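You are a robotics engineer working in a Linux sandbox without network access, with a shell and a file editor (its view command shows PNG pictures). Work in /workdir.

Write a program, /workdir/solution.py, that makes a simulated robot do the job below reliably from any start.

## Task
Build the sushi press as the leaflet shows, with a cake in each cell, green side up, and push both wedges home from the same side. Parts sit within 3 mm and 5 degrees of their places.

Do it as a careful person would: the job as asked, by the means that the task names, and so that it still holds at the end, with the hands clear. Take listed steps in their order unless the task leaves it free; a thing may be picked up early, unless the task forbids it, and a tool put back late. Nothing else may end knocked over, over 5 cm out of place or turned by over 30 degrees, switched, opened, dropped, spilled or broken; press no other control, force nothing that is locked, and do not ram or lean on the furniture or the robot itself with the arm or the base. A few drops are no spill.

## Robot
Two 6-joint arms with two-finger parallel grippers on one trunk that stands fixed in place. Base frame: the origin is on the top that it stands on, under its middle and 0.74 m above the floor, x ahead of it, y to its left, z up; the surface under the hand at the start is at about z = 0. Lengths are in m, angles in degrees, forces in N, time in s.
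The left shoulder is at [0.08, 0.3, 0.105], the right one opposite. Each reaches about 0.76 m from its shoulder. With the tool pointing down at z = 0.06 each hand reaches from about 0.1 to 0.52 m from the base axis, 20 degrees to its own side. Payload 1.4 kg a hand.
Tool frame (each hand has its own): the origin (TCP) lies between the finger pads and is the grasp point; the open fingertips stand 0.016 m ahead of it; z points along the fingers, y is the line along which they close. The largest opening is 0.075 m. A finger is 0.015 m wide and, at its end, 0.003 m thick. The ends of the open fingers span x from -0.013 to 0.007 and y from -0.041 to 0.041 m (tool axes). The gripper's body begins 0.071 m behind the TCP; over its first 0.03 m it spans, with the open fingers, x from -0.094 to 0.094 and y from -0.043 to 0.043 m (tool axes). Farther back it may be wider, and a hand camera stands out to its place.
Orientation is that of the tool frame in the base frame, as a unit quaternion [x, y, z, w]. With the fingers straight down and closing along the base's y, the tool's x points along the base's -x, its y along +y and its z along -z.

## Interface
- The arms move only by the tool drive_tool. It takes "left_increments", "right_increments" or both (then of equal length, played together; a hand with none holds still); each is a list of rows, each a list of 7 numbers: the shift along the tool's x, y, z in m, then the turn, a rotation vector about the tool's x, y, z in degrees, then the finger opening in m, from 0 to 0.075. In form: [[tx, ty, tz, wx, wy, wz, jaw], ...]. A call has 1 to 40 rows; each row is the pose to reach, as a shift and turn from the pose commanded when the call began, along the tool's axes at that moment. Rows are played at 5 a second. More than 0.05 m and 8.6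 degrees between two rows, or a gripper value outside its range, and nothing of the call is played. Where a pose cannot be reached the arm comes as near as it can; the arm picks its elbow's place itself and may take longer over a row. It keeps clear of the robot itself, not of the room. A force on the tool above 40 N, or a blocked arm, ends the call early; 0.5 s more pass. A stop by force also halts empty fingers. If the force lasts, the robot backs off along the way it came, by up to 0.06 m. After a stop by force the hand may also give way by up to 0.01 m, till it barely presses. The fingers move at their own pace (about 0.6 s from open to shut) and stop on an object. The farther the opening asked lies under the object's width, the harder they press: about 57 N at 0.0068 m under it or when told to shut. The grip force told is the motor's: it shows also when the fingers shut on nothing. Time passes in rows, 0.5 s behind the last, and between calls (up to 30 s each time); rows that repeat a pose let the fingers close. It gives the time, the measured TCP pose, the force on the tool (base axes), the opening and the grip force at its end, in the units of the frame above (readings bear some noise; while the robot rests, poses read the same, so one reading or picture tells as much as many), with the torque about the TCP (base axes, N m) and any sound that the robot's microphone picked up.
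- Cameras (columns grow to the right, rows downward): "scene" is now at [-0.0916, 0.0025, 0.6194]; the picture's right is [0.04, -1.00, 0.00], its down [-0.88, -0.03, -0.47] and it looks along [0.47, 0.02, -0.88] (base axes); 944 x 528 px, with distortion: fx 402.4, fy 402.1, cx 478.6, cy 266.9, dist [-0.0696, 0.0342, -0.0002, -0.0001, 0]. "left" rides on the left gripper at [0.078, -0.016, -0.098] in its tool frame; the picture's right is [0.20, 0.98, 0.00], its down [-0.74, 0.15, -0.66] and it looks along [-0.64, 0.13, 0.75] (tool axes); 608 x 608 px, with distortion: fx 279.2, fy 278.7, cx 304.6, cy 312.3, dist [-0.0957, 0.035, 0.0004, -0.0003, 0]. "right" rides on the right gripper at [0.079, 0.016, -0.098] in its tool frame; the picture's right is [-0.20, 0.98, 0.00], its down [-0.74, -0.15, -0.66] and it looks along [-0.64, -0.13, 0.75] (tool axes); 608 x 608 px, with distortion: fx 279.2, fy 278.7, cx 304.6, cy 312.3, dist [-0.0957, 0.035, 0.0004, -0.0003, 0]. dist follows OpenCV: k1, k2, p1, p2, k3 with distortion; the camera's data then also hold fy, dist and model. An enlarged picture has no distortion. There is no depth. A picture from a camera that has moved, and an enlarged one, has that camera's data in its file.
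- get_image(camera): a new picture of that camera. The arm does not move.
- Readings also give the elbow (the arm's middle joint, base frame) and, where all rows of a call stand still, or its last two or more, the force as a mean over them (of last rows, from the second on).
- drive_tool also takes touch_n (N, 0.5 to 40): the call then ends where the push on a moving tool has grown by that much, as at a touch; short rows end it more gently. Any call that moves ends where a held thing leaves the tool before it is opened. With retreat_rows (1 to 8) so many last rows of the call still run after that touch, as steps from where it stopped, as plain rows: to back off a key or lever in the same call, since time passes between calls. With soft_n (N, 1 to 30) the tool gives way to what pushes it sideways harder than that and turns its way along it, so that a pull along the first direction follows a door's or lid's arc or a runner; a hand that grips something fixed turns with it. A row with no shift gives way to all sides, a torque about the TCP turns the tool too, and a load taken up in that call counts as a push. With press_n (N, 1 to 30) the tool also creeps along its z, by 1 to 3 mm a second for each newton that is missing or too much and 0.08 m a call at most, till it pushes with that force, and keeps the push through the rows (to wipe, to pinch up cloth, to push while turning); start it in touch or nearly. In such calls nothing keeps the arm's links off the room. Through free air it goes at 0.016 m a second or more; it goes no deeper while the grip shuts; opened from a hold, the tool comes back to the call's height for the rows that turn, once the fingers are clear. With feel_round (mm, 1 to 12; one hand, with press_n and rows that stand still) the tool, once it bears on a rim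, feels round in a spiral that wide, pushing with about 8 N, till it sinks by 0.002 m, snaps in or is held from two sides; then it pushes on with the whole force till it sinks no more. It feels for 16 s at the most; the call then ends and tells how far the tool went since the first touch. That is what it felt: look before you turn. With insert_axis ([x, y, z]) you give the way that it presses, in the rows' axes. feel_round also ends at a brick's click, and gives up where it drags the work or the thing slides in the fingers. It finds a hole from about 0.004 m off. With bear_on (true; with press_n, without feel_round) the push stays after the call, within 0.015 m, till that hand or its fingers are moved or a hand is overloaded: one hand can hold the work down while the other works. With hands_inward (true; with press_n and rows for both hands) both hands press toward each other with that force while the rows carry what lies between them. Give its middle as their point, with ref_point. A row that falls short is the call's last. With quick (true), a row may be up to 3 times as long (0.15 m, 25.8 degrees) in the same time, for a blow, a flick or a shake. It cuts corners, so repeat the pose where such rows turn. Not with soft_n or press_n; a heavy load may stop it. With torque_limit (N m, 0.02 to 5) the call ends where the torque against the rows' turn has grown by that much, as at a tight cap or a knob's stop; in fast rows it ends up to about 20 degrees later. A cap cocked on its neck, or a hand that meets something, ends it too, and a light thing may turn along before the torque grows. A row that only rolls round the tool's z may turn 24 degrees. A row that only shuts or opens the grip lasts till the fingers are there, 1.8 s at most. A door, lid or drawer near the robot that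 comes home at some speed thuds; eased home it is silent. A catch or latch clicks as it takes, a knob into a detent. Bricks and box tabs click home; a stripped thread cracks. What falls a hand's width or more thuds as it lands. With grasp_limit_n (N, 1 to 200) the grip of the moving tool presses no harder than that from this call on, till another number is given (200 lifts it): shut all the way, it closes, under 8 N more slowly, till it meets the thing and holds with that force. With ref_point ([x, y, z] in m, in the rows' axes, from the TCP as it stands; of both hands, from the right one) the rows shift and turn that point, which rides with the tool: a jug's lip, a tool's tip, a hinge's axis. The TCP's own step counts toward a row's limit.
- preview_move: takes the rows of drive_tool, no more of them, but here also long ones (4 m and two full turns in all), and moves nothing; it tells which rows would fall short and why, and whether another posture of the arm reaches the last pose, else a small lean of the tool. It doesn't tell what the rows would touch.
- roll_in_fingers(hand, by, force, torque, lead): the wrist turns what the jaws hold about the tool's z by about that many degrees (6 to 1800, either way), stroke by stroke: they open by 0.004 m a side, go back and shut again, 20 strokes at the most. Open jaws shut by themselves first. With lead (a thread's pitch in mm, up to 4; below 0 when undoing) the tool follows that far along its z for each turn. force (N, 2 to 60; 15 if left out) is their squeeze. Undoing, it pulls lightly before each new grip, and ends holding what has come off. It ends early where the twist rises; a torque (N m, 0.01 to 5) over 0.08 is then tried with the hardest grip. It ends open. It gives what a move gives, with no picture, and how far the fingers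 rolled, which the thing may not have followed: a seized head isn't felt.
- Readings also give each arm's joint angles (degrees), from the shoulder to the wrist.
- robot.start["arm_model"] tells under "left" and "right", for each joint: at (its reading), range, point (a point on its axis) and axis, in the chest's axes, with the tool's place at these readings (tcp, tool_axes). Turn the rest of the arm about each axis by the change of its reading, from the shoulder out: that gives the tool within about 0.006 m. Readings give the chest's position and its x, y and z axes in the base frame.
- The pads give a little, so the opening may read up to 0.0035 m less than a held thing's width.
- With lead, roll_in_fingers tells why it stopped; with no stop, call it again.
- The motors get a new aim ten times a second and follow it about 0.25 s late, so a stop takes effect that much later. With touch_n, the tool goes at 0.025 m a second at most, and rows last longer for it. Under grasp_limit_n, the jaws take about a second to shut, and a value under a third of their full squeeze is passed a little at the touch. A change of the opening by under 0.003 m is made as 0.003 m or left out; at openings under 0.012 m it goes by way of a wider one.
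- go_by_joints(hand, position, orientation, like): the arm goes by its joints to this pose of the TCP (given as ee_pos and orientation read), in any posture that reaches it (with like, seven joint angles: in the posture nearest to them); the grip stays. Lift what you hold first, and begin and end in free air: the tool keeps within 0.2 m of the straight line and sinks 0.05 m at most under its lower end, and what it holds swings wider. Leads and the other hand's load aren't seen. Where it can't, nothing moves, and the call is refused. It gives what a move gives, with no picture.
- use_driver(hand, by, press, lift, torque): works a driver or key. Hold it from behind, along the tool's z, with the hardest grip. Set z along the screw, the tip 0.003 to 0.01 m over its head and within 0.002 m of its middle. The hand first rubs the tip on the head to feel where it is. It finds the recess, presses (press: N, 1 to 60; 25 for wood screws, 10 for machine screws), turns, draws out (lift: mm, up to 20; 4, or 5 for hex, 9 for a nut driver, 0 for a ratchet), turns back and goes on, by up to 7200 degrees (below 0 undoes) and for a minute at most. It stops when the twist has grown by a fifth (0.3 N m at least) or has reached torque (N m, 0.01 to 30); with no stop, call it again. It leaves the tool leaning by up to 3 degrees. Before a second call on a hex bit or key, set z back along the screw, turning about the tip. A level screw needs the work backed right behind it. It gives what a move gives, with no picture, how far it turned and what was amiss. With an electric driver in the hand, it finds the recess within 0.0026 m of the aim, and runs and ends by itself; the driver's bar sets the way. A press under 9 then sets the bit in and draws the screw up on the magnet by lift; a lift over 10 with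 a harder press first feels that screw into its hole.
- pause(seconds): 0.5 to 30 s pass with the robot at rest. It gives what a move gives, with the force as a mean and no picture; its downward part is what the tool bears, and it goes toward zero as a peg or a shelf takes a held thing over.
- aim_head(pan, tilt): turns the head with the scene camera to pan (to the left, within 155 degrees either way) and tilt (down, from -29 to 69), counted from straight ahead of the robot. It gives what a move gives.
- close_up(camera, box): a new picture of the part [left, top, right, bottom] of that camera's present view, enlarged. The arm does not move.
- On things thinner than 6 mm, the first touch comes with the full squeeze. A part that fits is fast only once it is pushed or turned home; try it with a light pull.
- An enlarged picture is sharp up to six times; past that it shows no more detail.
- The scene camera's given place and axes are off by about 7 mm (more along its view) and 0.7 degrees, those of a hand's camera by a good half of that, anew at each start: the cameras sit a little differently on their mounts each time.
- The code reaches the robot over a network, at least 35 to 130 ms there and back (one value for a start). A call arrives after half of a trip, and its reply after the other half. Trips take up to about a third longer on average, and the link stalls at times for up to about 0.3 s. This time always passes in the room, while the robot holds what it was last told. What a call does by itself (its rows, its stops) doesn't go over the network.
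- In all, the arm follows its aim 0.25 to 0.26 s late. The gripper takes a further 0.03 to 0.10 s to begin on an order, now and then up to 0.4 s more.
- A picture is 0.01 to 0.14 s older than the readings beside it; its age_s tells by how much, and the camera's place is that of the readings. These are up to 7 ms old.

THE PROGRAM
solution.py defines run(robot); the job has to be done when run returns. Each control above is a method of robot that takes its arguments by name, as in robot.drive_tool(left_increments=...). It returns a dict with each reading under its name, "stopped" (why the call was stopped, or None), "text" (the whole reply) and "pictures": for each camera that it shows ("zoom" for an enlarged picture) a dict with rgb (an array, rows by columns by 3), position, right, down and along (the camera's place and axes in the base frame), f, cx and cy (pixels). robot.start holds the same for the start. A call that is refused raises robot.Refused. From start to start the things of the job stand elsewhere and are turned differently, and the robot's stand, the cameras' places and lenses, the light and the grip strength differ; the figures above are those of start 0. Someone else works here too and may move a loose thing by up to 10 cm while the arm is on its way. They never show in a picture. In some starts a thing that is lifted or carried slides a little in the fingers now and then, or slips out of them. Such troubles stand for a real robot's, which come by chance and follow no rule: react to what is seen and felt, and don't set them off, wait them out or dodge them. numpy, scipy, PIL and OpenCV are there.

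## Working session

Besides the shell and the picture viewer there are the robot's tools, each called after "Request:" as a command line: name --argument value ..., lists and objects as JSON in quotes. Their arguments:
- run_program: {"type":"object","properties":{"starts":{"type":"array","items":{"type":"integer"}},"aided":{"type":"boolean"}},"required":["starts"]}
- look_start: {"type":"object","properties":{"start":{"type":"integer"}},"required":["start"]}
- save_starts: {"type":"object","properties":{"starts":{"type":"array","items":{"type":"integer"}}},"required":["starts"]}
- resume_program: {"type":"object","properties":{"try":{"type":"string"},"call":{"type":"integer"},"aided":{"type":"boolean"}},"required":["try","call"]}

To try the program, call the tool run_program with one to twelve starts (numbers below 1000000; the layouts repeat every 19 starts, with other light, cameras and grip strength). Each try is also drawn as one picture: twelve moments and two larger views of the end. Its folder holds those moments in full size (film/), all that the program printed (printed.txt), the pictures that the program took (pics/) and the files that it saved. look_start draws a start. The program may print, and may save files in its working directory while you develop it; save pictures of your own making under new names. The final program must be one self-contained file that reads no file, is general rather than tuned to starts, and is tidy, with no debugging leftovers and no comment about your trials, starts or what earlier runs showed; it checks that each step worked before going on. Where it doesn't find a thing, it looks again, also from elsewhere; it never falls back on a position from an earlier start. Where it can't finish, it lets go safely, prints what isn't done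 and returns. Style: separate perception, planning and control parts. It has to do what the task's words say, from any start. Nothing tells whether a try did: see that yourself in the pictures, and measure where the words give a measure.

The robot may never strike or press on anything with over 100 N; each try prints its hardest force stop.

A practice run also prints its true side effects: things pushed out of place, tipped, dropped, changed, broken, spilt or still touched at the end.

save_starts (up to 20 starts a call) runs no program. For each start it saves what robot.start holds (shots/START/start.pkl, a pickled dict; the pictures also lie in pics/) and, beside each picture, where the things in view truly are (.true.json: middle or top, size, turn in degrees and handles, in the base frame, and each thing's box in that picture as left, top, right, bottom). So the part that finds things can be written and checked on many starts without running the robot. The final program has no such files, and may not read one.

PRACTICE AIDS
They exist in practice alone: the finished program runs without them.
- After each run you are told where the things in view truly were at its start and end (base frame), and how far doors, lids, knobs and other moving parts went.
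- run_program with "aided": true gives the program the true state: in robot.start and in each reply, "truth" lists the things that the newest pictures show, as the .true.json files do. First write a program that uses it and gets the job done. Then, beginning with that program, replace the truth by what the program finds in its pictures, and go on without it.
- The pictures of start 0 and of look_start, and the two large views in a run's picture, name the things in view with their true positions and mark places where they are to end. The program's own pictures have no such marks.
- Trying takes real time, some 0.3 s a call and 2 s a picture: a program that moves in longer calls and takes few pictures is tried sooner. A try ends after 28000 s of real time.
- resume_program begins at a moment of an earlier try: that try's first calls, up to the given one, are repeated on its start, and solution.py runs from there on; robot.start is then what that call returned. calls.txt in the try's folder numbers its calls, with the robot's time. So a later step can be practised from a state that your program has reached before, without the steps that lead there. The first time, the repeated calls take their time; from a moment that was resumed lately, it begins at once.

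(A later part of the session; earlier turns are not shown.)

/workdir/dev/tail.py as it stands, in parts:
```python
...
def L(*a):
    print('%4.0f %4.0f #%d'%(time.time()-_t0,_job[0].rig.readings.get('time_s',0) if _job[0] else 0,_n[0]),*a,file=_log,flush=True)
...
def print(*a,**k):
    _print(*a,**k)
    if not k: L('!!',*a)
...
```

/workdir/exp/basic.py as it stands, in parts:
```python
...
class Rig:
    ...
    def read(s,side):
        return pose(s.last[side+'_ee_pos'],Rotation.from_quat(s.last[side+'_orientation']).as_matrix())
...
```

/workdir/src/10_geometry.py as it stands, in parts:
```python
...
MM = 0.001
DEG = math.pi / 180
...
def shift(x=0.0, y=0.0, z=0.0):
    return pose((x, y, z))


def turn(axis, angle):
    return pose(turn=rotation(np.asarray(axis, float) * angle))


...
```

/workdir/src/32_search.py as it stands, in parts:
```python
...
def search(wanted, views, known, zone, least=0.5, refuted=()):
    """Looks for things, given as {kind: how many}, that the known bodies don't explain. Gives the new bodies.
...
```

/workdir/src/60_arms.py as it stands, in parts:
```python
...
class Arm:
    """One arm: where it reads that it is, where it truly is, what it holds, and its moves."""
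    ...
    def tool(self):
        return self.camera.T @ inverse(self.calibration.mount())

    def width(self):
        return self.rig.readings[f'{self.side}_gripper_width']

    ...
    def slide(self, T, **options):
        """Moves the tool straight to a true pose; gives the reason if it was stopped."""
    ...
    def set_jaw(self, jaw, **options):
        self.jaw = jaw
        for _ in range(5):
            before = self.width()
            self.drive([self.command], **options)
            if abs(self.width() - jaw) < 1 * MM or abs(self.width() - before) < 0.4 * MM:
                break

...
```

Request:
run_program --starts '[19,22,23,24,25,26,27,28,29,36]' --aided true

```text
start 19: the program ran to its end; ended at 1567 s after 817 calls; force stops 0; side effects: sushi cake0 broken; picture: runs/045_start19/film.png
truly, at the start (base frame, m): sushi press base middle [0.328, 0.007, 0.07], turned -85.0 degrees; long mould wall middle [0.208, 0.323, 0.03], turned -89.0 degrees; thick end wall middle [0.151, 0.34, 0.005], turned -98.0 degrees; thin divider middle [0.366, 0.355, 0.027], turned 1.0 degrees; long mould wall middle [0.266, 0.324, 0.03], turned -89.0 degrees; thick end wall middle [0.505, 0.342, 0.019], turned 73.0 degrees; thin divider middle [0.367, 0.295, 0.027], turned 1.0 degrees; knotweed sushi cake middle [0.211, -0.082, 0.015], turned -108.0 degrees; knotweed sushi cake middle [0.177, -0.329, 0.023], turned -164.0 degrees; knotweed sushi cake middle [0.228, -0.48, 0.015], turned 92.0 degrees; pressing lid middle [0.301, -0.252, 0.027], turned -92.0 degrees; cross bar middle [0.318, -0.399, 0.015], turned -2.0 degrees; wedge middle [0.438, -0.075, 0.01], turned 171.0 degrees; wedge middle [0.232, -0.2, 0.018], turned 128.0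 degrees; sushi cake board middle [0.322, -0.291, 0.004], turned -92.0 degrees; sushi mould board middle [0.308, 0.325, 0.008], turned -89.0 degrees
truly, at the end (base frame, m): sushi press base middle [0.328, 0.007, 0.07], turned -85.0 degrees; long mould wall middle [0.295, 0.004, 0.044], turned 95.0 degrees; thick end wall middle [0.335, -0.079, 0.047], turned -175.0 degrees; thin divider middle [0.33, -0.021, 0.047], turned 5.0 degrees; long mould wall middle [0.361, 0.01, 0.044], turned 95.0 degrees; thick end wall middle [0.32, 0.093, 0.047], turned 5.0 degrees; thin divider middle [0.325, 0.035, 0.047], turned 5.0 degrees; knotweed sushi cake middle [0.331, -0.049, 0.043], turned 95.0 degrees; pressing lid middle [0.329, 0.006, 0.077], turned -85.0 degrees; cross bar middle [0.328, 0.007, 0.103], turned 95.0 degrees; wedge middle [0.314, 0.128, 0.12], turned -86.0 degrees; wedge middle [0.334, -0.114, 0.12], turned -86.0 degrees; blue tea bowl middle [-0.023, -0.72, 0.023], turned -90.0 degrees; blue tea bowl middle [0.073, -0.688, 0.023], turned -90.0 degrees; side-handled teapot middle [0.028, -0.803, 0.031], turned -90.0 degrees; ringed tea tray middle [0.2, -0.795, 0.006], turned -90.0 degrees
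The far long wall does not sit in its place.
right end wall: the end wall has slipped from the fingers.
right cake: the fingers met something on their way to the cake.
right cake: the fingers met something on their way to the cake.
right cake: the fingers met something on their way to the cake.
The right cake stuck short of its place.
The right cake does not sit in its place.
The press is built.
JUDGE OK wedges 0.8 -0.3

start 22: the program ran to its end; ended at 903 s after 502 calls; force stops 0; side effects: none; picture: runs/045_start22/film.png
truly, at the start (base frame, m): sushi press base middle [0.375, 0.01, 0.07], turned -90.0 degrees; long mould wall middle [0.265, 0.312, 0.03], turned -90.0 degrees; thick end wall middle [0.554, 0.351, 0.019], turned 136.0 degrees; thin divider middle [0.423, 0.342, 0.027], turned 0.0 degrees; long mould wall middle [0.323, 0.312, 0.03], turned -90.0 degrees; thick end wall middle [0.209, 0.101, 0.019], turned 85.0 degrees; thin divider middle [0.423, 0.282, 0.027], turned 0.0 degrees; knotweed sushi cake middle [0.161, -0.188, 0.02], turned 12.0 degrees; knotweed sushi cake middle [0.47, -0.332, 0.023], turned 85.0 degrees; knotweed sushi cake middle [0.396, -0.361, 0.023], turned -4.0 degrees; pressing lid middle [0.321, -0.3, 0.027], turned -97.0 degrees; cross bar middle [0.293, -0.482, 0.007], turned 179.0 degrees; wedge middle [0.249, 0.018, 0.01], turned -72.0 degrees; sushi mould board middle [0.365, 0.312, 0.008], turned -90.0 degrees; sushi cake board middle [0.33, -0.308, 0.004], turned -91.0 degrees; sushi press leaflet middle [0.624, 0.02, 0.133], turned -87.0 degrees
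truly, at the end (base frame, m): sushi press base middle [0.377, 0.01, 0.07], turned -89.0 degrees; long mould wall middle [0.343, 0.01, 0.044], turned 91.0 degrees; thick end wall middle [0.375, 0.096, 0.047], turned -179.0 degrees; thin divider middle [0.376, 0.038, 0.047], turned 1.0 degrees; long mould wall middle [0.409, 0.01, 0.044], turned -89.0 degrees; thick end wall middle [0.377, -0.076, 0.047], turned 1.0 degrees; thin divider middle [0.377, -0.018, 0.047], turned 0.0 degrees; pressing lid middle [0.375, 0.011, 0.077], turned -89.0 degrees; cross bar middle [0.377, 0.009, 0.103], turned -89.0 degrees; wedge middle [0.373, -0.113, 0.12], turned -91.0 degrees; wedge middle [0.37, 0.132, 0.12], turned -89.0 degrees; blue tea bowl middle [0.027, -0.72, 0.023], turned -90.0 degrees; blue tea bowl middle [0.123, -0.688, 0.023], turned -90.0 degrees; side-handled teapot middle [0.078, -0.803, 0.031], turned -90.0 degrees; ringed tea tray middle [0.25, -0.795, 0.006], turned -90.0 degrees; copper tea caddy middle [0.123, -0.918, 0.034], turned -90.0 degrees
The left wedge stuck short of its place.
The right wedge stuck short of its place.
The press is built.
JUDGE OK wedges -0.6 -1.9

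start 23: the program ran to its end; ended at 1061 s after 559 calls; force stops 0; side effects: none; picture: runs/045_start23/film.png
truly, at the start (base frame, m): sushi press base middle [0.382, 0.0, 0.07], turned -92.0 degrees; long mould wall middle [0.274, 0.3, 0.03], turned -93.0 degrees; thick end wall middle [0.473, 0.186, 0.027], turned -157.0 degrees; thin divider middle [0.433, 0.321, 0.027], turned -3.0 degrees; long mould wall middle [0.332, 0.297, 0.03], turned -93.0 degrees; thick end wall middle [0.443, 0.49, 0.019], turned -34.0 degrees; thin divider middle [0.43, 0.261, 0.027], turned -3.0 degrees; knotweed sushi cake middle [0.25, -0.004, 0.015], turned -73.0 degrees; knotweed sushi cake middle [0.231, -0.471, 0.015], turned -109.0 degrees; knotweed sushi cake middle [0.495, -0.177, 0.023], turned 125.0 degrees; pressing lid middle [0.343, -0.254, 0.027], turned -90.0 degrees; cross bar middle [0.365, -0.4, 0.015], turned 0.0 degrees; wedge middle [0.165, -0.153, 0.01], turned 61.0 degrees; wedge middle [0.498, -0.262, 0.018], turned 64.0 degrees; sushi mould board middle [0.374, 0.295, 0.008], turned -93.0 degrees; sushi cake board middle [0.365, -0.292, 0.004], turned -90.0 degrees
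truly, at the end (base frame, m): sushi press base middle [0.382, 0.0, 0.07], turned -92.0 degrees; long mould wall middle [0.348, 0.002, 0.044], turned 88.0 degrees; thick end wall middle [0.378, -0.086, 0.047], turned -2.0 degrees; thin divider middle [0.38, -0.028, 0.047], turned -2.0 degrees; long mould wall middle [0.414, -0.001, 0.044], turned -92.0 degrees; thick end wall middle [0.385, 0.086, 0.047], turned -2.0 degrees; thin divider middle [0.382, 0.028, 0.047], turned -2.0 degrees; knotweed sushi cake middle [0.378, -0.054, 0.043], turned 88.0 degrees; knotweed sushi cake middle [0.381, 0.0, 0.043], turned -92.0 degrees; pressing lid middle [0.381, 0.0, 0.077], turned -92.0 degrees; cross bar middle [0.382, 0.001, 0.103], turned 87.0 degrees; wedge middle [0.373, -0.121, 0.12], turned -92.0 degrees; wedge middle [0.382, 0.122, 0.12], turned -92.0 degrees; blue tea bowl middle [0.027, -0.72, 0.023], turned -90.0 degrees; blue tea bowl middle [0.123, -0.688, 0.023], turned -90.0 degrees; side-handled teapot middle [0.078, -0.803, 0.031], turned -90.0 degrees
left cake: the fingers did not close on the cake as they should.
The press is built.
JUDGE OK wedges -0.0 -0.5

start 24: the program ran to its end; ended at 1027 s after 567 calls; force stops 0; side effects: none; picture: runs/045_start24/film.png
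truly, at the start (base frame, m): sushi press base middle [0.376, -0.03, 0.07], turned -88.0 degrees; long mould wall middle [0.266, 0.27, 0.03], turned -79.0 degrees; thick end wall middle [0.434, 0.419, 0.027], turned 175.0 degrees; thin divider middle [0.415, 0.329, 0.027], turned 11.0 degrees; long mould wall middle [0.323, 0.281, 0.03], turned -79.0 degrees; thick end wall middle [0.471, 0.309, 0.027], turned 5.0 degrees; thin divider middle [0.426, 0.271, 0.027], turned 11.0 degrees; knotweed sushi cake middle [0.235, -0.287, 0.023], turned -28.0 degrees; knotweed sushi cake middle [0.257, -0.161, 0.015], turned -61.0 degrees; knotweed sushi cake middle [0.275, -0.377, 0.023], turned 95.0 degrees; pressing lid middle [0.358, -0.276, 0.027], turned 82.0 degrees; cross bar middle [0.172, -0.461, 0.013], turned -4.0 degrees; wedge middle [0.484, -0.458, 0.018], turned -122.0 degrees; wedge middle [0.464, -0.301, 0.018], turned 82.0 degrees; sushi mould board middle [0.364, 0.289, 0.008], turned -79.0 degrees; sushi cake board middle [0.365, -0.342, 0.004], turned -90.0 degrees
truly, at the end (base frame, m): sushi press base middle [0.428, -0.041, 0.07], turned -90.0 degrees; long mould wall middle [0.461, -0.041, 0.044], turned -90.0 degrees; thick end wall middle [0.428, -0.127, 0.047], turned 180.0 degrees; thin divider middle [0.428, -0.069, 0.047], turned 0.0 degrees; long mould wall middle [0.395, -0.041, 0.044], turned 90.0 degrees; thick end wall middle [0.429, 0.045, 0.047], turned 0.0 degrees; thin divider middle [0.429, -0.012, 0.047], turned 0.0 degrees; pressing lid middle [0.428, -0.04, 0.077], turned 90.0 degrees; cross bar middle [0.428, -0.041, 0.103], turned 89.0 degrees; wedge middle [0.423, -0.163, 0.12], turned -91.0 degrees; wedge middle [0.425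, 0.081, 0.12], turned -90.0 degrees; blue tea bowl middle [0.027, -0.77, 0.023], turned -90.0 degrees; blue tea bowl middle [0.123, -0.738, 0.023], turned -90.0 degrees; side-handled teapot middle [0.078, -0.853, 0.031], turned -90.0 degrees; ringed tea tray middle [0.25, -0.845, 0.006], turned -90.0 degrees; teapot lid middle [0.023, -0.955, 0.014], turned -90.0 degrees
far long wall: the press is not to be seen.
The right end wall stuck short of its place.
The left wedge stuck short of its place.
The left wedge stuck short of its place.
The left wedge stuck short of its place.
The left wedge stuck short of its place.
The press is built.
JUDGE OK wedges 1.2 -0.8 {'sushi press base': [52.0, -11.0, 0.0]}

start 25: the program ran to its end; ended at 990 s after 523 calls; force stops 0; side effects: none; picture: runs/045_start25/film.png
truly, at the start (base frame, m): sushi press base middle [0.375, -0.04, 0.07], turned -90.0 degrees; long mould wall middle [0.285, 0.267, 0.03], turned -84.0 degrees; thick end wall middle [0.169, 0.342, 0.019], turned -130.0 degrees; thin divider middle [0.439, 0.313, 0.027], turned 6.0 degrees; long mould wall middle [0.343, 0.273, 0.03], turned -84.0 degrees; thick end wall middle [0.254, 0.054, 0.019], turned -90.0 degrees; thin divider middle [0.445, 0.253, 0.027], turned 6.0 degrees; knotweed sushi cake middle [0.141, -0.132, 0.015], turned -119.0 degrees; knotweed sushi cake middle [0.485, -0.258, 0.023], turned 176.0 degrees; knotweed sushi cake middle [0.263, -0.537, 0.015], turned -102.0 degrees; pressing lid middle [0.353, -0.298, 0.027], turned -91.0 degrees; cross bar middle [0.373, -0.445, 0.015], turned -1.0 degrees; wedge middle [0.265, -0.134, 0.01], turned 46.0 degrees; wedge middle [0.466, -0.123, 0.01], turned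 -177.0 degrees; sushi mould board middle [0.385, 0.277, 0.008], turned -84.0 degrees; sushi cake board middle [0.375, -0.337, 0.004], turned -91.0 degrees
truly, at the end (base frame, m): sushi press base middle [0.375, -0.04, 0.07], turned -90.0 degrees; long mould wall middle [0.408, -0.04, 0.044], turned -90.0 degrees; thick end wall middle [0.375, -0.126, 0.047], turned -180.0 degrees; thin divider middle [0.375, -0.068, 0.047], turned 0.0 degrees; long mould wall middle [0.342, -0.04, 0.044], turned 90.0 degrees; thick end wall middle [0.374, 0.046, 0.047], turned 0.0 degrees; thin divider middle [0.375, -0.012, 0.047], turned 0.0 degrees; pressing lid middle [0.375, -0.041, 0.077], turned -90.0 degrees; cross bar middle [0.375, -0.04, 0.103], turned 90.0 degrees; wedge middle [0.37, -0.162, 0.12], turned -91.0 degrees; wedge middle [0.37, 0.082, 0.12], turned -90.0 degrees; blue tea bowl middle [0.027, -0.77, 0.023], turned -90.0 degrees; blue tea bowl middle [0.123, -0.738, 0.023], turned -90.0 degrees; side-handled teapot middle [0.078, -0.853, 0.031], turned -90.0 degrees; teapot lid middle [0.023, -0.955, 0.014], turned -90.0 degrees
The press is built.
JUDGE OK wedges -0.8 -0.8

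start 26: the program ran to its end; ended at 1121 s after 623 calls; force stops 0; side effects: none; picture: runs/045_start26/film.png
truly, at the start (base frame, m): sushi press base middle [0.375, -0.04, 0.07], turned -90.0 degrees; long mould wall middle [0.265, 0.262, 0.03], turned -90.0 degrees; thick end wall middle [0.617, 0.364, 0.019], turned -67.0 degrees; thin divider middle [0.423, 0.292, 0.027], turned 0.0 degrees; long mould wall middle [0.323, 0.262, 0.03], turned -90.0 degrees; thick end wall middle [0.384, 0.159, 0.027], turned -120.0 degrees; thin divider middle [0.423, 0.232, 0.027], turned 0.0 degrees; knotweed sushi cake middle [0.261, 0.0, 0.015], turned 151.0 degrees; knotweed sushi cake middle [0.231, -0.414, 0.023], turned -91.0 degrees; knotweed sushi cake middle [0.248, -0.218, 0.023], turned 135.0 degrees; pressing lid middle [0.36, -0.282, 0.027], turned 89.0 degrees; cross bar middle [0.397, -0.509, 0.012], turned 162.0 degrees; wedge middle [0.437, -0.249, 0.018], turned 61.0 degrees; wedge middle [0.511, -0.233, 0.018], turned -15.0 degrees; sushi mould board middle [0.365, 0.262, 0.008], turned -90.0 degrees; sushi cake board middle [0.365, -0.342, 0.004], turned -90.0 degrees
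truly, at the end (base frame, m): sushi press base middle [0.375, -0.04, 0.07], turned -90.0 degrees; long mould wall middle [0.408, -0.04, 0.044], turned -90.0 degrees; thick end wall middle [0.375, -0.126, 0.047], turned 180.0 degrees; thin divider middle [0.375, -0.068, 0.047], turned 0.0 degrees; long mould wall middle [0.342, -0.039, 0.044], turned 90.0 degrees; thick end wall middle [0.375, 0.046, 0.047], turned 180.0 degrees; thin divider middle [0.375, -0.012, 0.047], turned 0.0 degrees; pressing lid middle [0.374, -0.04, 0.077], turned 90.0 degrees; cross bar middle [0.375, -0.041, 0.103], turned -90.0 degrees; wedge middle [0.371, -0.162, 0.12], turned -91.0 degrees; wedge middle [0.372, 0.082, 0.12], turned -90.0 degrees; blue tea bowl middle [0.027, -0.77, 0.023], turned -90.0 degrees; blue tea bowl middle [0.123, -0.738, 0.023], turned -90.0 degrees; side-handled teapot middle [0.078, -0.853, 0.031], turned -90.0 degrees; teapot lid middle [0.023, -0.955, 0.014], turned -90.0 degrees; ringed tea tray middle [0.25, -0.845, 0.006], turned -90.0 degrees
The far long wall stuck short of its place.
The lid stuck short of its place.
bar: the bar has slipped from the fingers.
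The press is built.
JUDGE OK wedges 1.2 0.2

start 27: the program ran to its end; ended at 1049 s after 564 calls; force stops 0; side effects: none; picture: runs/045_start27/film.png
truly, at the start (base frame, m): sushi press base middle [0.376, -0.029, 0.07], turned -90.0 degrees; long mould wall middle [0.288, 0.273, 0.03], turned -86.0 degrees; thick end wall middle [0.489, 0.453, 0.005], turned -161.0 degrees; thin divider middle [0.444, 0.313, 0.027], turned 4.0 degrees; long mould wall middle [0.346, 0.277, 0.03], turned -86.0 degrees; thick end wall middle [0.18, 0.079, 0.019], turned 2.0 degrees; thin divider middle [0.448, 0.253, 0.027], turned 4.0 degrees; knotweed sushi cake middle [0.206, -0.125, 0.015], turned 129.0 degrees; knotweed sushi cake middle [0.219, -0.292, 0.023], turned 180.0 degrees; knotweed sushi cake middle [0.436, -0.223, 0.023], turned 15.0 degrees; pressing lid middle [0.343, -0.304, 0.027], turned -90.0 degrees; cross bar middle [0.418, -0.518, 0.007], turned 6.0 degrees; wedge middle [0.233, -0.186, 0.01], turned 85.0 degrees; wedge middle [0.483, -0.435, 0.018], turned -126.0 degrees; sushi mould board middle [0.388, 0.28, 0.008], turned -86.0 degrees; sushi cake board middle [0.365, -0.342, 0.004], turned -90.0 degrees
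truly, at the end (base frame, m): sushi press base middle [0.376, -0.029, 0.07], turned -90.0 degrees; long mould wall middle [0.343, -0.03, 0.044], turned 90.0 degrees; thick end wall middle [0.376, 0.056, 0.047], turned -180.0 degrees; thin divider middle [0.377, -0.058, 0.047], turned 0.0 degrees; long mould wall middle [0.409, -0.03, 0.044], turned -90.0 degrees; thick end wall middle [0.377, -0.116, 0.047], turned 0.0 degrees; thin divider middle [0.376, -0.002, 0.047], turned 0.0 degrees; pressing lid middle [0.376, -0.03, 0.077], turned -90.0 degrees; cross bar middle [0.376, -0.03, 0.103], turned 90.0 degrees; wedge middle [0.371, 0.092, 0.12], turned -87.0 degrees; wedge middle [0.372, -0.152, 0.12], turned -90.0 degrees; blue tea bowl middle [0.027, -0.77, 0.023], turned -90.0 degrees; blue tea bowl middle [0.123, -0.738, 0.023], turned -90.0 degrees; side-handled teapot middle [0.078, -0.853, 0.031], turned -90.0 degrees; teapot lid middle [0.023, -0.955, 0.014], turned -90.0 degrees; ringed tea tray middle [0.25, -0.845, 0.006], turned -90.0 degrees
The press is built.
JUDGE OK wedges -0.8 0.2

start 28: the program ran to its end; ended at 1045 s after 534 calls; force stops 0; side effects: none; picture: runs/045_start28/film.png
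truly, at the start (base frame, m): sushi press base middle [0.378, -0.033, 0.07], turned -97.0 degrees; long mould wall middle [0.266, 0.284, 0.03], turned -93.0 degrees; thick end wall middle [0.406, 0.435, 0.005], turned 175.0 degrees; thin divider middle [0.426, 0.305, 0.027], turned -3.0 degrees; long mould wall middle [0.324, 0.281, 0.03], turned -93.0 degrees; thick end wall middle [0.225, 0.064, 0.019], turned 21.0 degrees; thin divider middle [0.422, 0.245, 0.027], turned -3.0 degrees; knotweed sushi cake middle [0.255, -0.135, 0.015], turned 169.0 degrees; knotweed sushi cake middle [0.27, -0.338, 0.023], turned 78.0 degrees; knotweed sushi cake middle [0.138, -0.141, 0.015], turned 126.0 degrees; pressing lid middle [0.351, -0.295, 0.027], turned -91.0 degrees; cross bar middle [0.304, -0.545, 0.007], turned -173.0 degrees; wedge middle [0.494, -0.29, 0.018], turned 95.0 degrees; wedge middle [0.464, -0.365, 0.018], turned 135.0 degrees; sushi mould board middle [0.366, 0.278, 0.008], turned -93.0 degrees; sushi cake board middle [0.372, -0.333, 0.004], turned -91.0 degrees
truly, at the end (base frame, m): sushi press base middle [0.378, -0.033, 0.07], turned -97.0 degrees; long mould wall middle [0.345, -0.029, 0.044], turned 83.0 degrees; thick end wall middle [0.389, 0.053, 0.047], turned 173.0 degrees; thin divider middle [0.381, -0.005, 0.047], turned -7.0 degrees; long mould wall middle [0.411, -0.037, 0.044], turned -97.0 degrees; thick end wall middle [0.367, -0.118, 0.047], turned -7.0 degrees; thin divider middle [0.374, -0.061, 0.047], turned -7.0 degrees; knotweed sushi cake middle [0.378, -0.034, 0.043], turned -97.0 degrees; knotweed sushi cake middle [0.369, -0.089, 0.043], turned -97.0 degrees; pressing lid middle [0.378, -0.033, 0.077], turned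 -97.0 degrees; cross bar middle [0.378, -0.033, 0.103], turned -97.0 degrees; wedge middle [0.389, 0.089, 0.12], turned -97.0 degrees; wedge middle [0.359, -0.153, 0.12], turned -96.0 degrees; blue tea bowl middle [0.027, -0.77, 0.023], turned -90.0 degrees; blue tea bowl middle [0.123, -0.738, 0.023], turned -90.0 degrees; side-handled teapot middle [0.078, -0.853, 0.031], turned -90.0 degrees
The press is built.
JUDGE OK wedges 0.3 0.0

start 29: the program ran to its end; ended at 735 s after 412 calls; force stops 0; side effects: none; picture: runs/045_start29/film.png
truly, at the start (base frame, m): sushi press base middle [0.375, -0.14, 0.07], turned -90.0 degrees; long mould wall middle [0.265, 0.162, 0.03], turned -90.0 degrees; thick end wall middle [0.346, 0.386, 0.019], turned -3.0 degrees; thin divider middle [0.423, 0.192, 0.027], turned 0.0 degrees; long mould wall middle [0.323, 0.162, 0.03], turned -90.0 degrees; thick end wall middle [0.238, 0.159, 0.027], turned 95.0 degrees; thin divider middle [0.423, 0.132, 0.027], turned 0.0 degrees; knotweed sushi cake middle [0.221, -0.068, 0.015], turned 37.0 degrees; knotweed sushi cake middle [0.207, -0.251, 0.015], turned 107.0 degrees; knotweed sushi cake middle [0.074, -0.467, 0.015], turned 22.0 degrees; pressing lid middle [0.343, -0.404, 0.027], turned -90.0 degrees; cross bar middle [0.48, -0.62, 0.007], turned -145.0 degrees; wedge middle [0.43, -0.395, 0.018], turned -105.0 degrees; wedge middle [0.53, -0.299, 0.007], turned -83.0 degrees; sushi mould board middle [0.365, 0.162, 0.008], turned -90.0 degrees; sushi cake board middle [0.365, -0.442, 0.004], turned -90.0 degrees
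truly, at the end (base frame, m): sushi press base middle [0.375, -0.14, 0.07], turned -90.0 degrees; long mould wall middle [0.358, -0.142, 0.033], turned -90.0 degrees; thick end wall middle [0.127, -0.092, 0.019], turned 90.0 degrees; thin divider middle [0.423, 0.192, 0.027], turned 0.0 degrees; long mould wall middle [0.408, -0.139, 0.044], turned -90.0 degrees; thick end wall middle [0.238, 0.159, 0.027], turned 95.0 degrees; thin divider middle [0.423, 0.132, 0.027], turned 0.0 degrees; knotweed sushi cake middle [0.221, -0.068, 0.015], turned 37.0 degrees; knotweed sushi cake middle [0.207, -0.251, 0.015], turned 107.0 degrees; knotweed sushi cake middle [0.074, -0.467, 0.015], turned 22.0 degrees; pressing lid middle [0.343, -0.404, 0.027], turned -90.0 degrees; cross bar middle [0.48, -0.62, 0.007], turned -145.0 degrees; wedge middle [0.43, -0.395, 0.018], turned -105.0 degrees; wedge middle [0.53, -0.299, 0.007], turned -83.0 degrees; blue tea bowl middle [0.027, -0.87, 0.023], turned -90.0 degrees; blue tea bowl middle [0.123, -0.838, 0.023], turned -90.0 degrees
The left end wall does not sit in its place.
The left end wall does not sit in its place.
The left end wall does not sit in its place.
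The left end wall does not sit in its place.
The left end wall does not sit in its place.
The left end wall does not sit in its place.
The left end wall does not sit in its place.
The left end wall does not sit in its place.
The left end wall does not sit in its place.
Not in place: left end wall, right end wall, left divider, right divider, middle cake, left cake, right cake, lid, bar, left wedge, right wedge.
JUDGE FAIL near long wall [  2.  16. -11.] t90; left end wall [  38. -248.  -28.] t0; right end wall [-134. -248.  -28.] t0; left divider [-244.   48.  -20.] t0; right divider [-300.   48.  -20.] t0; middle cake unseen; left cake unseen; right cake unseen; lid [264. -32. -50.] t0; bar [480. 105. -96.] t0; left wedges 159.3 59.2

start 36: the program ran to its end; ended at 800 s after 397 calls; force stops 0; side effects: none; picture: runs/045_start36/film.png
truly, at the start (base frame, m): sushi press base middle [0.328, -0.036, 0.07], turned -89.0 degrees; long mould wall middle [0.225, 0.268, 0.03], turned -91.0 degrees; thick end wall middle [0.442, 0.371, 0.027], turned 118.0 degrees; thin divider middle [0.384, 0.294, 0.027], turned -1.0 degrees; long mould wall middle [0.283, 0.267, 0.03], turned -91.0 degrees; thick end wall middle [0.303, 0.442, 0.005], turned -144.0 degrees; thin divider middle [0.383, 0.234, 0.027], turned -1.0 degrees; knotweed sushi cake middle [0.138, -0.232, 0.019], turned -30.0 degrees; knotweed sushi cake middle [0.209, -0.129, 0.015], turned 133.0 degrees; knotweed sushi cake middle [0.428, -0.227, 0.023], turned -101.0 degrees; pressing lid middle [0.293, -0.304, 0.027], turned -90.0 degrees; cross bar middle [0.315, -0.45, 0.015], turned 0.0 degrees; wedge middle [0.289, -0.515, 0.01], turned -106.0 degrees; wedge middle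 [0.465, -0.354, 0.018], turned -152.0 degrees; sushi cake board middle [0.315, -0.342, 0.004], turned -90.0 degrees; sushi mould board middle [0.325, 0.266, 0.008], turned -91.0 degrees
truly, at the end (base frame, m): sushi press base middle [0.328, -0.036, 0.07], turned -89.0 degrees; long mould wall middle [0.362, -0.036, 0.044], turned -89.0 degrees; thick end wall middle [0.327, 0.05, 0.047], turned 1.0 degrees; thin divider middle [0.329, -0.064, 0.047], turned 1.0 degrees; long mould wall middle [0.296, -0.037, 0.044], turned 91.0 degrees; thick end wall middle [0.33, -0.122, 0.047], turned -179.0 degrees; thin divider middle [0.328, -0.008, 0.047], turned 1.0 degrees; knotweed sushi cake middle [0.179, -0.048, 0.025], turned -90.0 degrees; knotweed sushi cake middle [0.329, -0.036, 0.043], turned 91.0 degrees; knotweed sushi cake middle [0.329, 0.019, 0.043], turned -89.0 degrees; pressing lid middle [0.293, -0.304, 0.027], turned -90.0 degrees; cross bar middle [0.315, -0.45, 0.015], turned 0.0 degrees; wedge middle [0.289, -0.515, 0.01], turned -106.0 degrees; wedge middle [0.465, -0.354, 0.018], turned -152.0 degrees; blue tea bowl middle [0.073, -0.738, 0.023], turned -90.0 degrees; sushi cake board middle [0.315, -0.342, 0.004], turned -90.0 degrees
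right cake: the fingers met something on their way to the cake.
right cake: no free way for the left arm.
right cake: no free way for the left arm.
right cake: no free way for the left arm.
right cake: no free way for the left arm.
right cake: no free way for the left arm.
right cake: no free way for the left arm.
right cake: no free way for the left arm.
right cake: no free way for the left arm.
right cake: no free way for the left arm.
right cake: no free way for the left arm.
right cake: no free way for the left arm.
right cake: no free way for the left arm.
right cake: no free way for the left arm.
right cake: no free way for the left arm.
right cake: no free way for the left arm.
right cake: no free way for the left arm.
Clearing the left hand: no free way for the left arm.
Clearing the left hand: no free way for the left arm.
Clearing the left hand: no free way for the left arm.
Not in place: right cake, lid, bar, left wedge, right wedge.
JUDGE FAIL right cake unseen; lid [267. -40. -50.] t0; bar [414. -20. -88.] t0; left wedge [ 442.  136. -102.] t0; right wedge [ 198.  136. -102.] t0 wedges 135.7 135.7
```

```bash
cd /workdir && grep "!!\|PICK\|PUT\|shut.*2.0" runs/045_start19/dev.txt | cut -c1-150 | sed -n '18,70p'; echo; grep "!!\|PICK\|PUT" runs/045_start24/dev.txt | cut -c1-150 | head -12
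```

```text
 786  529 #250 PICK right end wall left w10 tilt 45 cam-high jaw 36 g0.7 c0.0 drop None at [170.2 118.  102.4] 
 803  549 #256 PICK right end wall left w10 tilt 45 cam-high jaw 36 g0.7 c0.0 drop None at [169.7 120.4  72. ] 
 815  564 #266 PUT left w10 tilt 45 cam-low jaw 16 g0.0 c5.4 drop 0.012 at [318.  -79.1  77.7]
 849  584 #281 PICK left divider left w6 tilt 0  jaw 24 g0.6 c0.0 drop None at [369.6 296.6  41.3] 
 865  604 #294 PUT left w6 tilt 0  jaw 16 g0.0 c0.0 drop 0.0 at [323.7  35.5  61.3]
 883  622 #307 PICK right divider left w6 tilt 15 cam-low jaw 24 g0.6 c0.0 drop None at [368.2 356.6  41.4] 
 897  638 #320 PUT left w6 tilt 15 cam-low jaw 16 g0.0 c0.1 drop 0.0 at [327.3 -20.4  62.8]
 931  656 #331 PICK middle cake left w50 tilt 15 cam-low jaw 68 g2.1 c0.0 drop None at [216.  -77.5  33.1] 
 947  681 #344     shut {'grasp_limit_n': 2.0} w 37.7 N 6.2
 957  682 #347 PUT left w50 tilt 15 cam-low jaw 60 g0.0 c0.9 drop 0.028 at [333.5   9.2  89.1]
1004  703 #361 PICK left cake right w50 tilt 15 cam-low jaw 68 g2.1 c0.0 drop None at [ 228.1 -477.3   33. ] 
1018  734 #374     shut {'grasp_limit_n': 2.0} w 46.6 N 1.2
1020  738 #377     shut {'grasp_limit_n': 2.0} w 44.2 N 3.3
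1029  739 #380 PUT right w50 tilt 15 cam-low jaw 60 g0.0 c0.8 drop 0.028 at [329.1  63.   88.3]
1072  767 #395 PICK right cake right w45 tilt 17 cam-low jaw 57 g1.8 c0.2 drop None at [ 180.  -328.9   33.3] 
1081  789 #404 !! right cake: the fingers met something on their way to the cake.
1093  795 #411 PICK right cake right w45 tilt 1  jaw 57 g2.2 c0.0 drop None at [ 175.9 -314.9   34.6] 
1099  810 #418 !! right cake: the fingers met something on their way to the cake.
1112  816 #425 PICK right cake right w45 tilt 16 cam-low jaw 57 g1.4 c0.2 drop None at [ 179.5 -327.8   35.2] 
1118  830 #432 !! right cake: the fingers met something on their way to the cake.
1130  836 #439 PICK right cake right w45 tilt 16 cam-low jaw 63 g4.7 c0.0 drop None at [ 183.4 -340.5   41.5] 
1138  854 #449     shut {'grasp_limit_n': 2.0} w 38.8 N 3.1
1144  855 #452 PUT right w45 tilt 15 cam-low jaw 49 g0.0 c2.0 drop 0.025 at [352.9 -46.2  85.4]
1177  880 #466 !! The right cake stuck short of its place.
1180  882 #468 PUT right w45 tilt 15 cam-low jaw 49 g0.0 c1.8 drop 0.025 at [352.5 -46.5  85.9]
1231  919 #489 !! The right cake does not sit in its place.
1270  970 #513 PICK right cake left w45 tilt 46 cam-low jaw 57 g3.1 c0.1 drop None at [350.3 -46.5 102.3] 
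1284 1003 #526     shut {'grasp_limit_n': 2.0} w 41.5 N 1.6
1286 1006 #529     shut {'grasp_limit_n': 2.0} w 40.8 N 1.9
1289 1010 #533     shut {'grasp_limit_n': 2.0} w 38.8 N 3.7
1294 1011 #536 PUT left w45 tilt 46 cam-high jaw 55 g0.0 c1.1 drop 0.025 at [327.2 -48.9  87. ]
1325 1039 #551 PICK lid right w16 tilt 15 cam-low jaw 42 g1.1 c0.0 drop None at [ 303.3 -252.3   52.9] 
1340 1082 #568 PUT right w16 tilt 15 cam-low jaw 26 g0.0 c0.9 drop 0.0 at [333.4   7.6 102.3]
1359 1104 #584 PICK bar right w30 tilt 30 cam-low jaw 48 g1.1 c0.9 drop None at [ 293.3 -396.9   28.1] 
1371 1123 #598 PUT right w30 tilt 30 cam-low jaw 40 g0.0 c0.4 drop 0.0 at [335.6 -16.5 116.2]
1397 1145 #612 PICK left wedge left w14 tilt 29 cam-low jaw 32 g0.7 c0.1 drop None at [445.5 -55.8  22.1] 
1415 1188 #630 PUT left w14 tilt 30 cam-low jaw 24 g0.0 c0.4 drop 0.0035 at [295.2 127.6 132. ]
1436 1208 #643 PICK right wedge right w14 tilt 16 cam-low jaw 32 g0.7 c0.4 drop None at [ 248.6 -187.    29.6] 
1452 1242 #660 PUT right w14 tilt 15 cam-low jaw 30 g0.0 c1.2 drop None at [203.6  66.9  19.6]
1461 1259 #670 PICK right wedge left w14 tilt 45 cam-low jaw 32 g0.7 c1.6 drop None at [206.1  71.3  21. ] 
1481 1299 #688 PUT left w14 tilt 45 cam-low jaw 24 g0.0 c0.9 drop 0.0035 at [ 311.2 -115.8  130.7]
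1632 1567 #816 !! The press is built.
1635 1567 #817 !! JUDGE OK wedges 0.8 -0.3 

 202   16 #10 PICK far long wall left w10 tilt 15 cam-low jaw 28 g1.9 c0.0 drop None at [315.3 328.4  48.3] 
 220   60 #17 !! TRUE MOVE sushi press base [ 52. -11.   0.]
 244   84 #29 !! far long wall: the press is not to be seen.
 260   97 #38 PICK far long wall left w10 tilt 30 cam-low jaw 28 g1.9 c0.0 drop None at [258.1 318.6  48.6] 
 322  172 #71 PUT left w10 tilt 30 cam-low jaw 20 g0.0 c1.2 drop 0.0 at [463.8   7.7  62.3]
 339  188 #80 PICK near long wall left w10 tilt 15 cam-low jaw 28 g0.6 c0.0 drop None at [325.7 274.3  48.4] 
 355  209 #93 PUT left w10 tilt 15 cam-low jaw 20 g0.0 c0.1 drop 0.0 at [397.4 -47.9  63. ]
 393  230 #103 PICK left end wall left w10 tilt 30 cam-low jaw 22 g2.7 c0.0 drop None at [420.2 295.9  54.3] 
 412  251 #115 PUT left w10 tilt 30 cam-low jaw 20 g0.0 c1.4 drop 0.0 at [377.8  38.1  73.6]
 441  269 #127 PICK right end wall left w10 tilt 45 cam-low jaw 28 g2.7 c0.0 drop None at [380.  414.2  52.5] 
 458  287 #140 PUT left w10 tilt 45 cam-low jaw 20 g0.0 c1.2 drop 0.0 at [ 373.8 -134.3   70.6]
 484  310 #154 !! The right end wall stuck short of its place.
```

```bash
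cd /workdir && grep "!!\|PICK\|PUT\|seated" runs/045_start29/dev.txt | cut -c1-170 | head -24; echo; grep "!!\|PICK\|PUT" runs/045_start36/dev.txt | cut -c1-150 | sed -n '20,40p'
```

```text
 320  200 #69 PICK far long wall right w10 tilt 15 cam-low jaw 28 g2.0 c0.0 drop None at [322.9 107.   48.3] 
 341  225 #81 PUT right w10 tilt 15 cam-low jaw 20 g0.0 c0.1 drop 0.0 at [ 406.4 -195.2   63.2]
 356  242 #91     seated True 0.84/247 [1.  0.5 0.3] TRUE [ 0. -0.  0.] 0.6 deg err [-0.9 -0.8  0.3] yaw 89/-90 tilt 1/0
 356  242 #91 PICK near long wall right w10 tilt 15 cam-low jaw 22 g0.6 c0.4 drop None at [265.1 163.3  48.7] 
 370  260 #105 PUT right w10 tilt 15 cam-low jaw 20 g0.0 c0.1 drop 0.0 at [ 342.  -140.8   60.2]
 389  276 #115     seated True 0.77/321 [ 0.1  0.2 -0.4] TRUE [0. 0. 0.] 0.4 deg err [ 0.1 -0.1 -0.4] yaw 90/-90 tilt 0/0
 408  276 #115 PICK left end wall left w10 tilt 30 cam-low jaw 28 g2.7 c0.0 drop None at [294.4 389.   44.7] 
 435  313 #132 PUT left w10 tilt 30 cam-low jaw 20 g0.0 c1.7 drop 0.0 at [322.5 -53.8  72.2]
 466  339 #149     seated True 0.50/136 [-1.2  2.3  5.5] TRUE [ 1.  7. 16.] 4.9 deg err [ -4.2   1.9 -10.5] yaw -177/0 tilt 3/7
 472  344 #153     seated True 0.52/222 [-0.2  2.8  5.1] TRUE [ 1.  7. 16.] 3.9 deg err [ -3.8   0.9 -10.9] yaw -178/0 tilt 3/7
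 472  344 #153 !! The left end wall does not sit in its place.
 474  344 #153 PICK left end wall right w10 tilt 12 cam-low jaw 22 g1.7 c0.5 drop None at [425.4 -52.4  64.9] 
 493  372 #163 PICK left end wall right w10 tilt 21 cam-low jaw 22 g1.7 c0.1 drop None at [423.2 -55.5  76.6] 
 507  385 #173 PUT right w10 tilt 15 cam-low jaw 20 g0.0 c3.8 drop 0.008 at [420.4 -54.6  70.6]
 527  401 #185     seated True 0.82/166 [0.3 1.  6.3] TRUE [-0.  2.  9.] 1.8 deg err [-0.6 -0.5 -2.7] yaw -180/0 tilt 2/5
 531  407 #189     seated True 0.81/207 [-0.5  1.8  6.9] TRUE [-0.  2.  9.] 5.0 deg err [ 0.3  0.3 -2.1] yaw 179/0 tilt 5/5
 531  407 #189 !! The left end wall does not sit in its place.
 533  407 #189 PICK left end wall right w10 tilt 10 cam-low jaw 28 g1.7 c0.5 drop None at [424.9 -54.1  65.1] 
 551  424 #202 PUT right w10 tilt 17 cam-low jaw 20 g0.0 c2.7 drop 0.008 at [422.7 -54.2  70.2]
 575  445 #216     seated True 0.80/155 [1.6 0.6 8.3] TRUE [ 1.  1. 10.] 5.0 deg err [ 0.1 -0.8 -1.7] yaw -177/2 tilt 4/5
 580  450 #220     seated True 0.77/199 [0.5 1.3 7.4] TRUE [ 1.  1. 10.] 4.4 deg err [ 0.8  0.3 -2.6] yaw -178/2 tilt 4/5
 580  450 #220 !! The left end wall does not sit in its place.
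 582  450 #220 PICK left end wall right w10 tilt 13 cam-low jaw 22 g1.7 c0.8 drop None at [423.8 -54.3  67.8] 
 594  465 #231 PUT right w10 tilt 15 cam-low jaw 20 g0.0 c3.3 drop 0.008 at [421.1 -54.5  71.1]

 797  606 #315 PUT right w50 tilt 14 cam-low jaw 60 g0.0 c0.7 drop 0.028 at [326.9  23.2  88.6]
 848  629 #329 PICK right cake left w45 tilt 42 cam-low jaw 63 g1.8 c0.0 drop None at [ 140.9 -227.    28.7] 
 870  671 #343 !! right cake: the fingers met something on their way to the cake.
 893  688 #354 PICK right cake left w45 tilt 41 cam-low jaw 63 g2.6 c0.0 drop None at [ 143.  -215.8   32.1] 
 923  724 #373 PUT left w45 tilt 46 cam-low jaw 55 g0.0 c2.8 drop 0.031 at [311.4 -88.   85.3]
 982  751 #387 PUT left w45 tilt 20 cam-high jaw 61 g0.0 c0.0 drop None at [182.5 -40.9  48. ]
1033  775 #396 PICK right cake right w45 tilt 0  jaw 71 g0.8 c0.0 drop None at [202.1 -42.4  25.6] 
1035  775 #396 !! right cake: no free way for the left arm.
1038  775 #396 !! right cake: no free way for the left arm.
1040  775 #396 !! right cake: no free way for the left arm.
1043  775 #396 !! right cake: no free way for the left arm.
1045  775 #396 !! right cake: no free way for the left arm.
1047  775 #396 !! right cake: no free way for the left arm.
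1049  775 #396 !! right cake: no free way for the left arm.
1051  775 #396 !! right cake: no free way for the left arm.
1052  775 #396 !! right cake: no free way for the left arm.
1054  775 #396 !! right cake: no free way for the left arm.
1056  775 #396 !! right cake: no free way for the left arm.
1057  775 #396 !! right cake: no free way for the left arm.
1059  775 #396 !! right cake: no free way for the left arm.
1060  775 #396 !! right cake: no free way for the left arm.
```

```bash
cd /workdir && cat > dev/cg.py <<'E'
import re,glob,sys,numpy as np
rows=[]
for d in sorted(glob.glob('runs/0*_start*')):
    n=int(d[5:8])
    if n<27 or 39<=n<=44: continue
    try: ls=open(d+'/dev.txt').read().split('\n')
    except: continue
    cur=None
    for l in ls:
        m=re.search(r'PICK \w+ cake (\w+) w(\d+) tilt (\d+).*jaw (\d+)',l)
        if m: cur=(m[1],int(m[2]),int(m[3]),int(m[4])); k=0
        m=re.search(r"shut \{'grasp_limit_n': 2.0\} w ([\d.]+) N ([\d.]+)",l)
        if m and cur: rows.append((d[5:],)+cur+(k,cur[1]-float(m[1]),float(m[2]))); k+=1
for side in('left','right'):
  for first in (1,0):
    x=np.array([r[6] for r in rows if r[1]==side and (r[5]==0)==first])
    print(side,'first' if first else 'later',len(x),np.histogram(x,np.arange(-1,14))[0])
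print(np.arange(-1,14))
for r in rows:
    if r[6]>8.9: print(*r[:6],'%.1f'%r[6],r[7])
E
python3 dev/cg.py
```

```text
left first 18 [ 0  1  0  0 10  2  0  1  1  1  1  0  0  1]
left later 25 [0 5 5 3 3 3 3 2 1 0 0 0 0 0]
right first 112 [ 0  3  2  2 38 20  8 26  5  5  2  1  0  0]
right later 89 [ 0 33  4  7 14  4 10 11  3  3  0  0  0  0]
[-1  0  1  2  3  4  5  6  7  8  9 10 11 12 13]
027_start6 left 50 15 68 0 9.0 5.6
034_start3 right 50 16 68 0 10.6 5.2
035_start8 right 50 1 68 0 9.0 5.9
045_start19 left 50 15 68 0 12.3 6.2
045_start28 right 50 15 68 0 9.8 5.8
```

```bash
cd /workdir && echo "/workdir/runs/045_start19 331" > dev/resume.txt && cat > dev/patch.py <<'E'
def _soft(self,width):
    T0=self.tool(); rng=np.random.default_rng(1)
    for rep in range(30):
      for lim in (1.0,1.5):
        self.set_jaw(68*MM-rng.integers(3)*MM)
        s=(-1)**(rep*2+(lim>1))
        self.slide(T0@shift(y=s*rng.uniform(0,2)*MM)@turn(Z,s*rng.uniform(0,3)*DEG))
        self.set_jaw(0.0,grasp_limit_n=lim)
        L('FINAL %.1f %.1f %.1f'%(lim,self.width()/MM,self.rig.readings[self.side+'_gripper_force']))
    self.set_jaw(68*MM)
    raise SystemExit
Arm.shut_softly=_soft
E
grep -A14 "#331 PICK" runs/045_start19/dev.txt | cut -c1-190
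```

```text
 931  656 #331 PICK middle cake left w50 tilt 15 cam-low jaw 68 g2.1 c0.0 drop None at [216.  -77.5  33.1] 
 942  669 #336     loose cake True 0.29/202 moved [-1.2  0.2 -0.1  0.2 -0.5 -0.3] cam [ 0.5  0.1 -0.  -0.1  0.1  0.1] err [ 4.1  2.1 -0.2] yaw 71/-108 tilt 0/0
 943  672 #338       drive left 4 [ 6.2 -1.2 21. ] {'touch_n': 5.0} F [ 0.  -0.3 -0.7] w 68.0   
 943  674 #338     feel_to left 1.1 [0.9 0.6 0.1] 0.2 deg
 944  674 #339       drive left 2 [ 1.  -0.2  3.9] {'touch_n': 5.0} F [ 0.8 -0.6  0.5] w 68.0   
 944  674 #339     feel_to left 0.7 [0.2 0.7 0.1] 0.2 deg
 947  681 #344     shut {'grasp_limit_n': 2.0} w 37.7 N 6.2
 954  682 #346     held True 0.32/134 moved [ 0.2 -0.2 -0.   0.7  0.1 -0.3] w 37.7 err [ 4.6  2.5 -0.1] yaw 71/-109 tilt 1/0
 957  682 #347     check False 0.70/340 [0. 0. 0. 0. 0. 0.]
 957  682 #347 PUT left w50 tilt 15 cam-low jaw 60 g0.0 c0.9 drop 0.028 at [333.5   9.2  89.1]
 966  691 #353     held True 0.41/123 moved [ 0.  -0.2 -0.3 -0.4  0.3  0.2] w 37.7 err [6.3 1.8 0.2] yaw 94/-86 tilt 1/1
 968  691 #353     press left True 0.68/707 cam moved [-0.6 -0.   0.3  0.1 -0.1  0.1] mount [ 0.7  3.3 -3.4] sd [0.4 0.5 0.6]
 970  691 #354       drive left 2 [ 0.   1.1 -0.1] {'touch_n': 8.0} F [-1.5  0.4 -1.4] w 37.7   
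 970  694 #354     feel_to left 1.1 [-0.2  1.   0.5] 0.5 deg
 971  694 #355       drive left 3 [ 3.5 -0.3 12.1] {'touch_n': 5.0} F [-0.4 -0.8 -0.6] w 37.7   
```

Request:
resume_program --try "045_start19" --call 331

```text
start 19: the program ran to its end; ended at 984 s after 279 calls; force stops 0; side effects: none; picture: runs/046_start19/film.png
truly, at the start (base frame, m): sushi press base middle [0.328, 0.007, 0.07], turned -85.0 degrees; long mould wall middle [0.208, 0.323, 0.03], turned -89.0 degrees; thick end wall middle [0.151, 0.34, 0.005], turned -98.0 degrees; thin divider middle [0.366, 0.355, 0.027], turned 1.0 degrees; long mould wall middle [0.266, 0.324, 0.03], turned -89.0 degrees; thick end wall middle [0.505, 0.342, 0.019], turned 73.0 degrees; thin divider middle [0.367, 0.295, 0.027], turned 1.0 degrees; knotweed sushi cake middle [0.211, -0.082, 0.015], turned -108.0 degrees; knotweed sushi cake middle [0.177, -0.329, 0.023], turned -164.0 degrees; knotweed sushi cake middle [0.228, -0.48, 0.015], turned 92.0 degrees; pressing lid middle [0.301, -0.252, 0.027], turned -92.0 degrees; cross bar middle [0.318, -0.399, 0.015], turned -2.0 degrees; wedge middle [0.438, -0.075, 0.01], turned 171.0 degrees; wedge middle [0.232, -0.2, 0.018], turned 128.0 degrees; sushi cake board middle [0.322, -0.291, 0.004], turned -92.0 degrees; sushi mould board middle [0.308, 0.325, 0.008], turned -89.0 degrees
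truly, at the end (base frame, m): sushi press base middle [0.328, 0.007, 0.07], turned -85.0 degrees; long mould wall middle [0.295, 0.004, 0.044], turned 95.0 degrees; thin divider middle [0.33, -0.02, 0.047], turned 5.0 degrees; long mould wall middle [0.361, 0.01, 0.044], turned 95.0 degrees; thick end wall middle [0.321, 0.093, 0.047], turned 5.0 degrees; thin divider middle [0.325, 0.035, 0.047], turned 5.0 degrees; knotweed sushi cake middle [0.205, -0.104, 0.015], turned -108.0 degrees; knotweed sushi cake middle [0.177, -0.329, 0.023], turned -164.0 degrees; knotweed sushi cake middle [0.228, -0.48, 0.015], turned 92.0 degrees; pressing lid middle [0.301, -0.252, 0.027], turned -92.0 degrees; cross bar middle [0.318, -0.399, 0.015], turned -2.0 degrees; wedge middle [0.232, -0.2, 0.018], turned 128.0 degrees; blue tea bowl middle [-0.023, -0.72, 0.023], turned -90.0 degrees; blue tea bowl middle [0.073, -0.688, 0.023], turned -90.0 degrees; sushi cake board middle [0.322, -0.291, 0.004], turned -92.0 degrees; side-handled teapot middle [0.028, -0.803, 0.031], turned -90.0 degrees
```

```bash
cd /workdir && grep "FINAL" runs/046_start19/dev.txt | sed 's/.*FINAL //' | awk '{a[$1]=a[$1]" "$2"/"$3} END{for(k in a) print k,a[k]}' | sort
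```

```text
1.0  45.6/1.4 45.9/1.5 47.6/0.5 44.9/1.8 45.9/2.0 45.6/1.8 42.8/3.1 45.9/1.2 47.9/1.2 44.5/2.1 47.3/1.5 47.9/0.1 45.9/1.1 47.6/0.7 46.2/1.4 46.2/1.1 45.6/2.0 45.2/2.0 45.2/1.7 45.2/1.7 47.9/1.1 45.9/1.9 44.9/2.0 44.5/2.2 46.2/1.2 44.2/2.7 45.2/2.2 45.9/1.5 44.5/2.1 45.6/2.3
1.5  45.6/1.6 44.5/2.4 42.8/3.4 44.5/2.1 46.2/1.7 45.9/1.5 44.5/2.9 43.9/2.5 44.5/2.1 46.9/1.6 43.9/3.1 45.6/1.6 45.2/2.4 45.9/1.9 43.9/3.2 43.9/3.2 44.9/2.3 45.6/1.8 43.9/2.7 44.9/2.1 44.5/2.5 44.2/2.2 43.2/3.5 46.9/1.2 44.5/1.8 44.5/1.8 45.6/1.7 47.3/0.3 46.2/1.9 46.9/1.4
```

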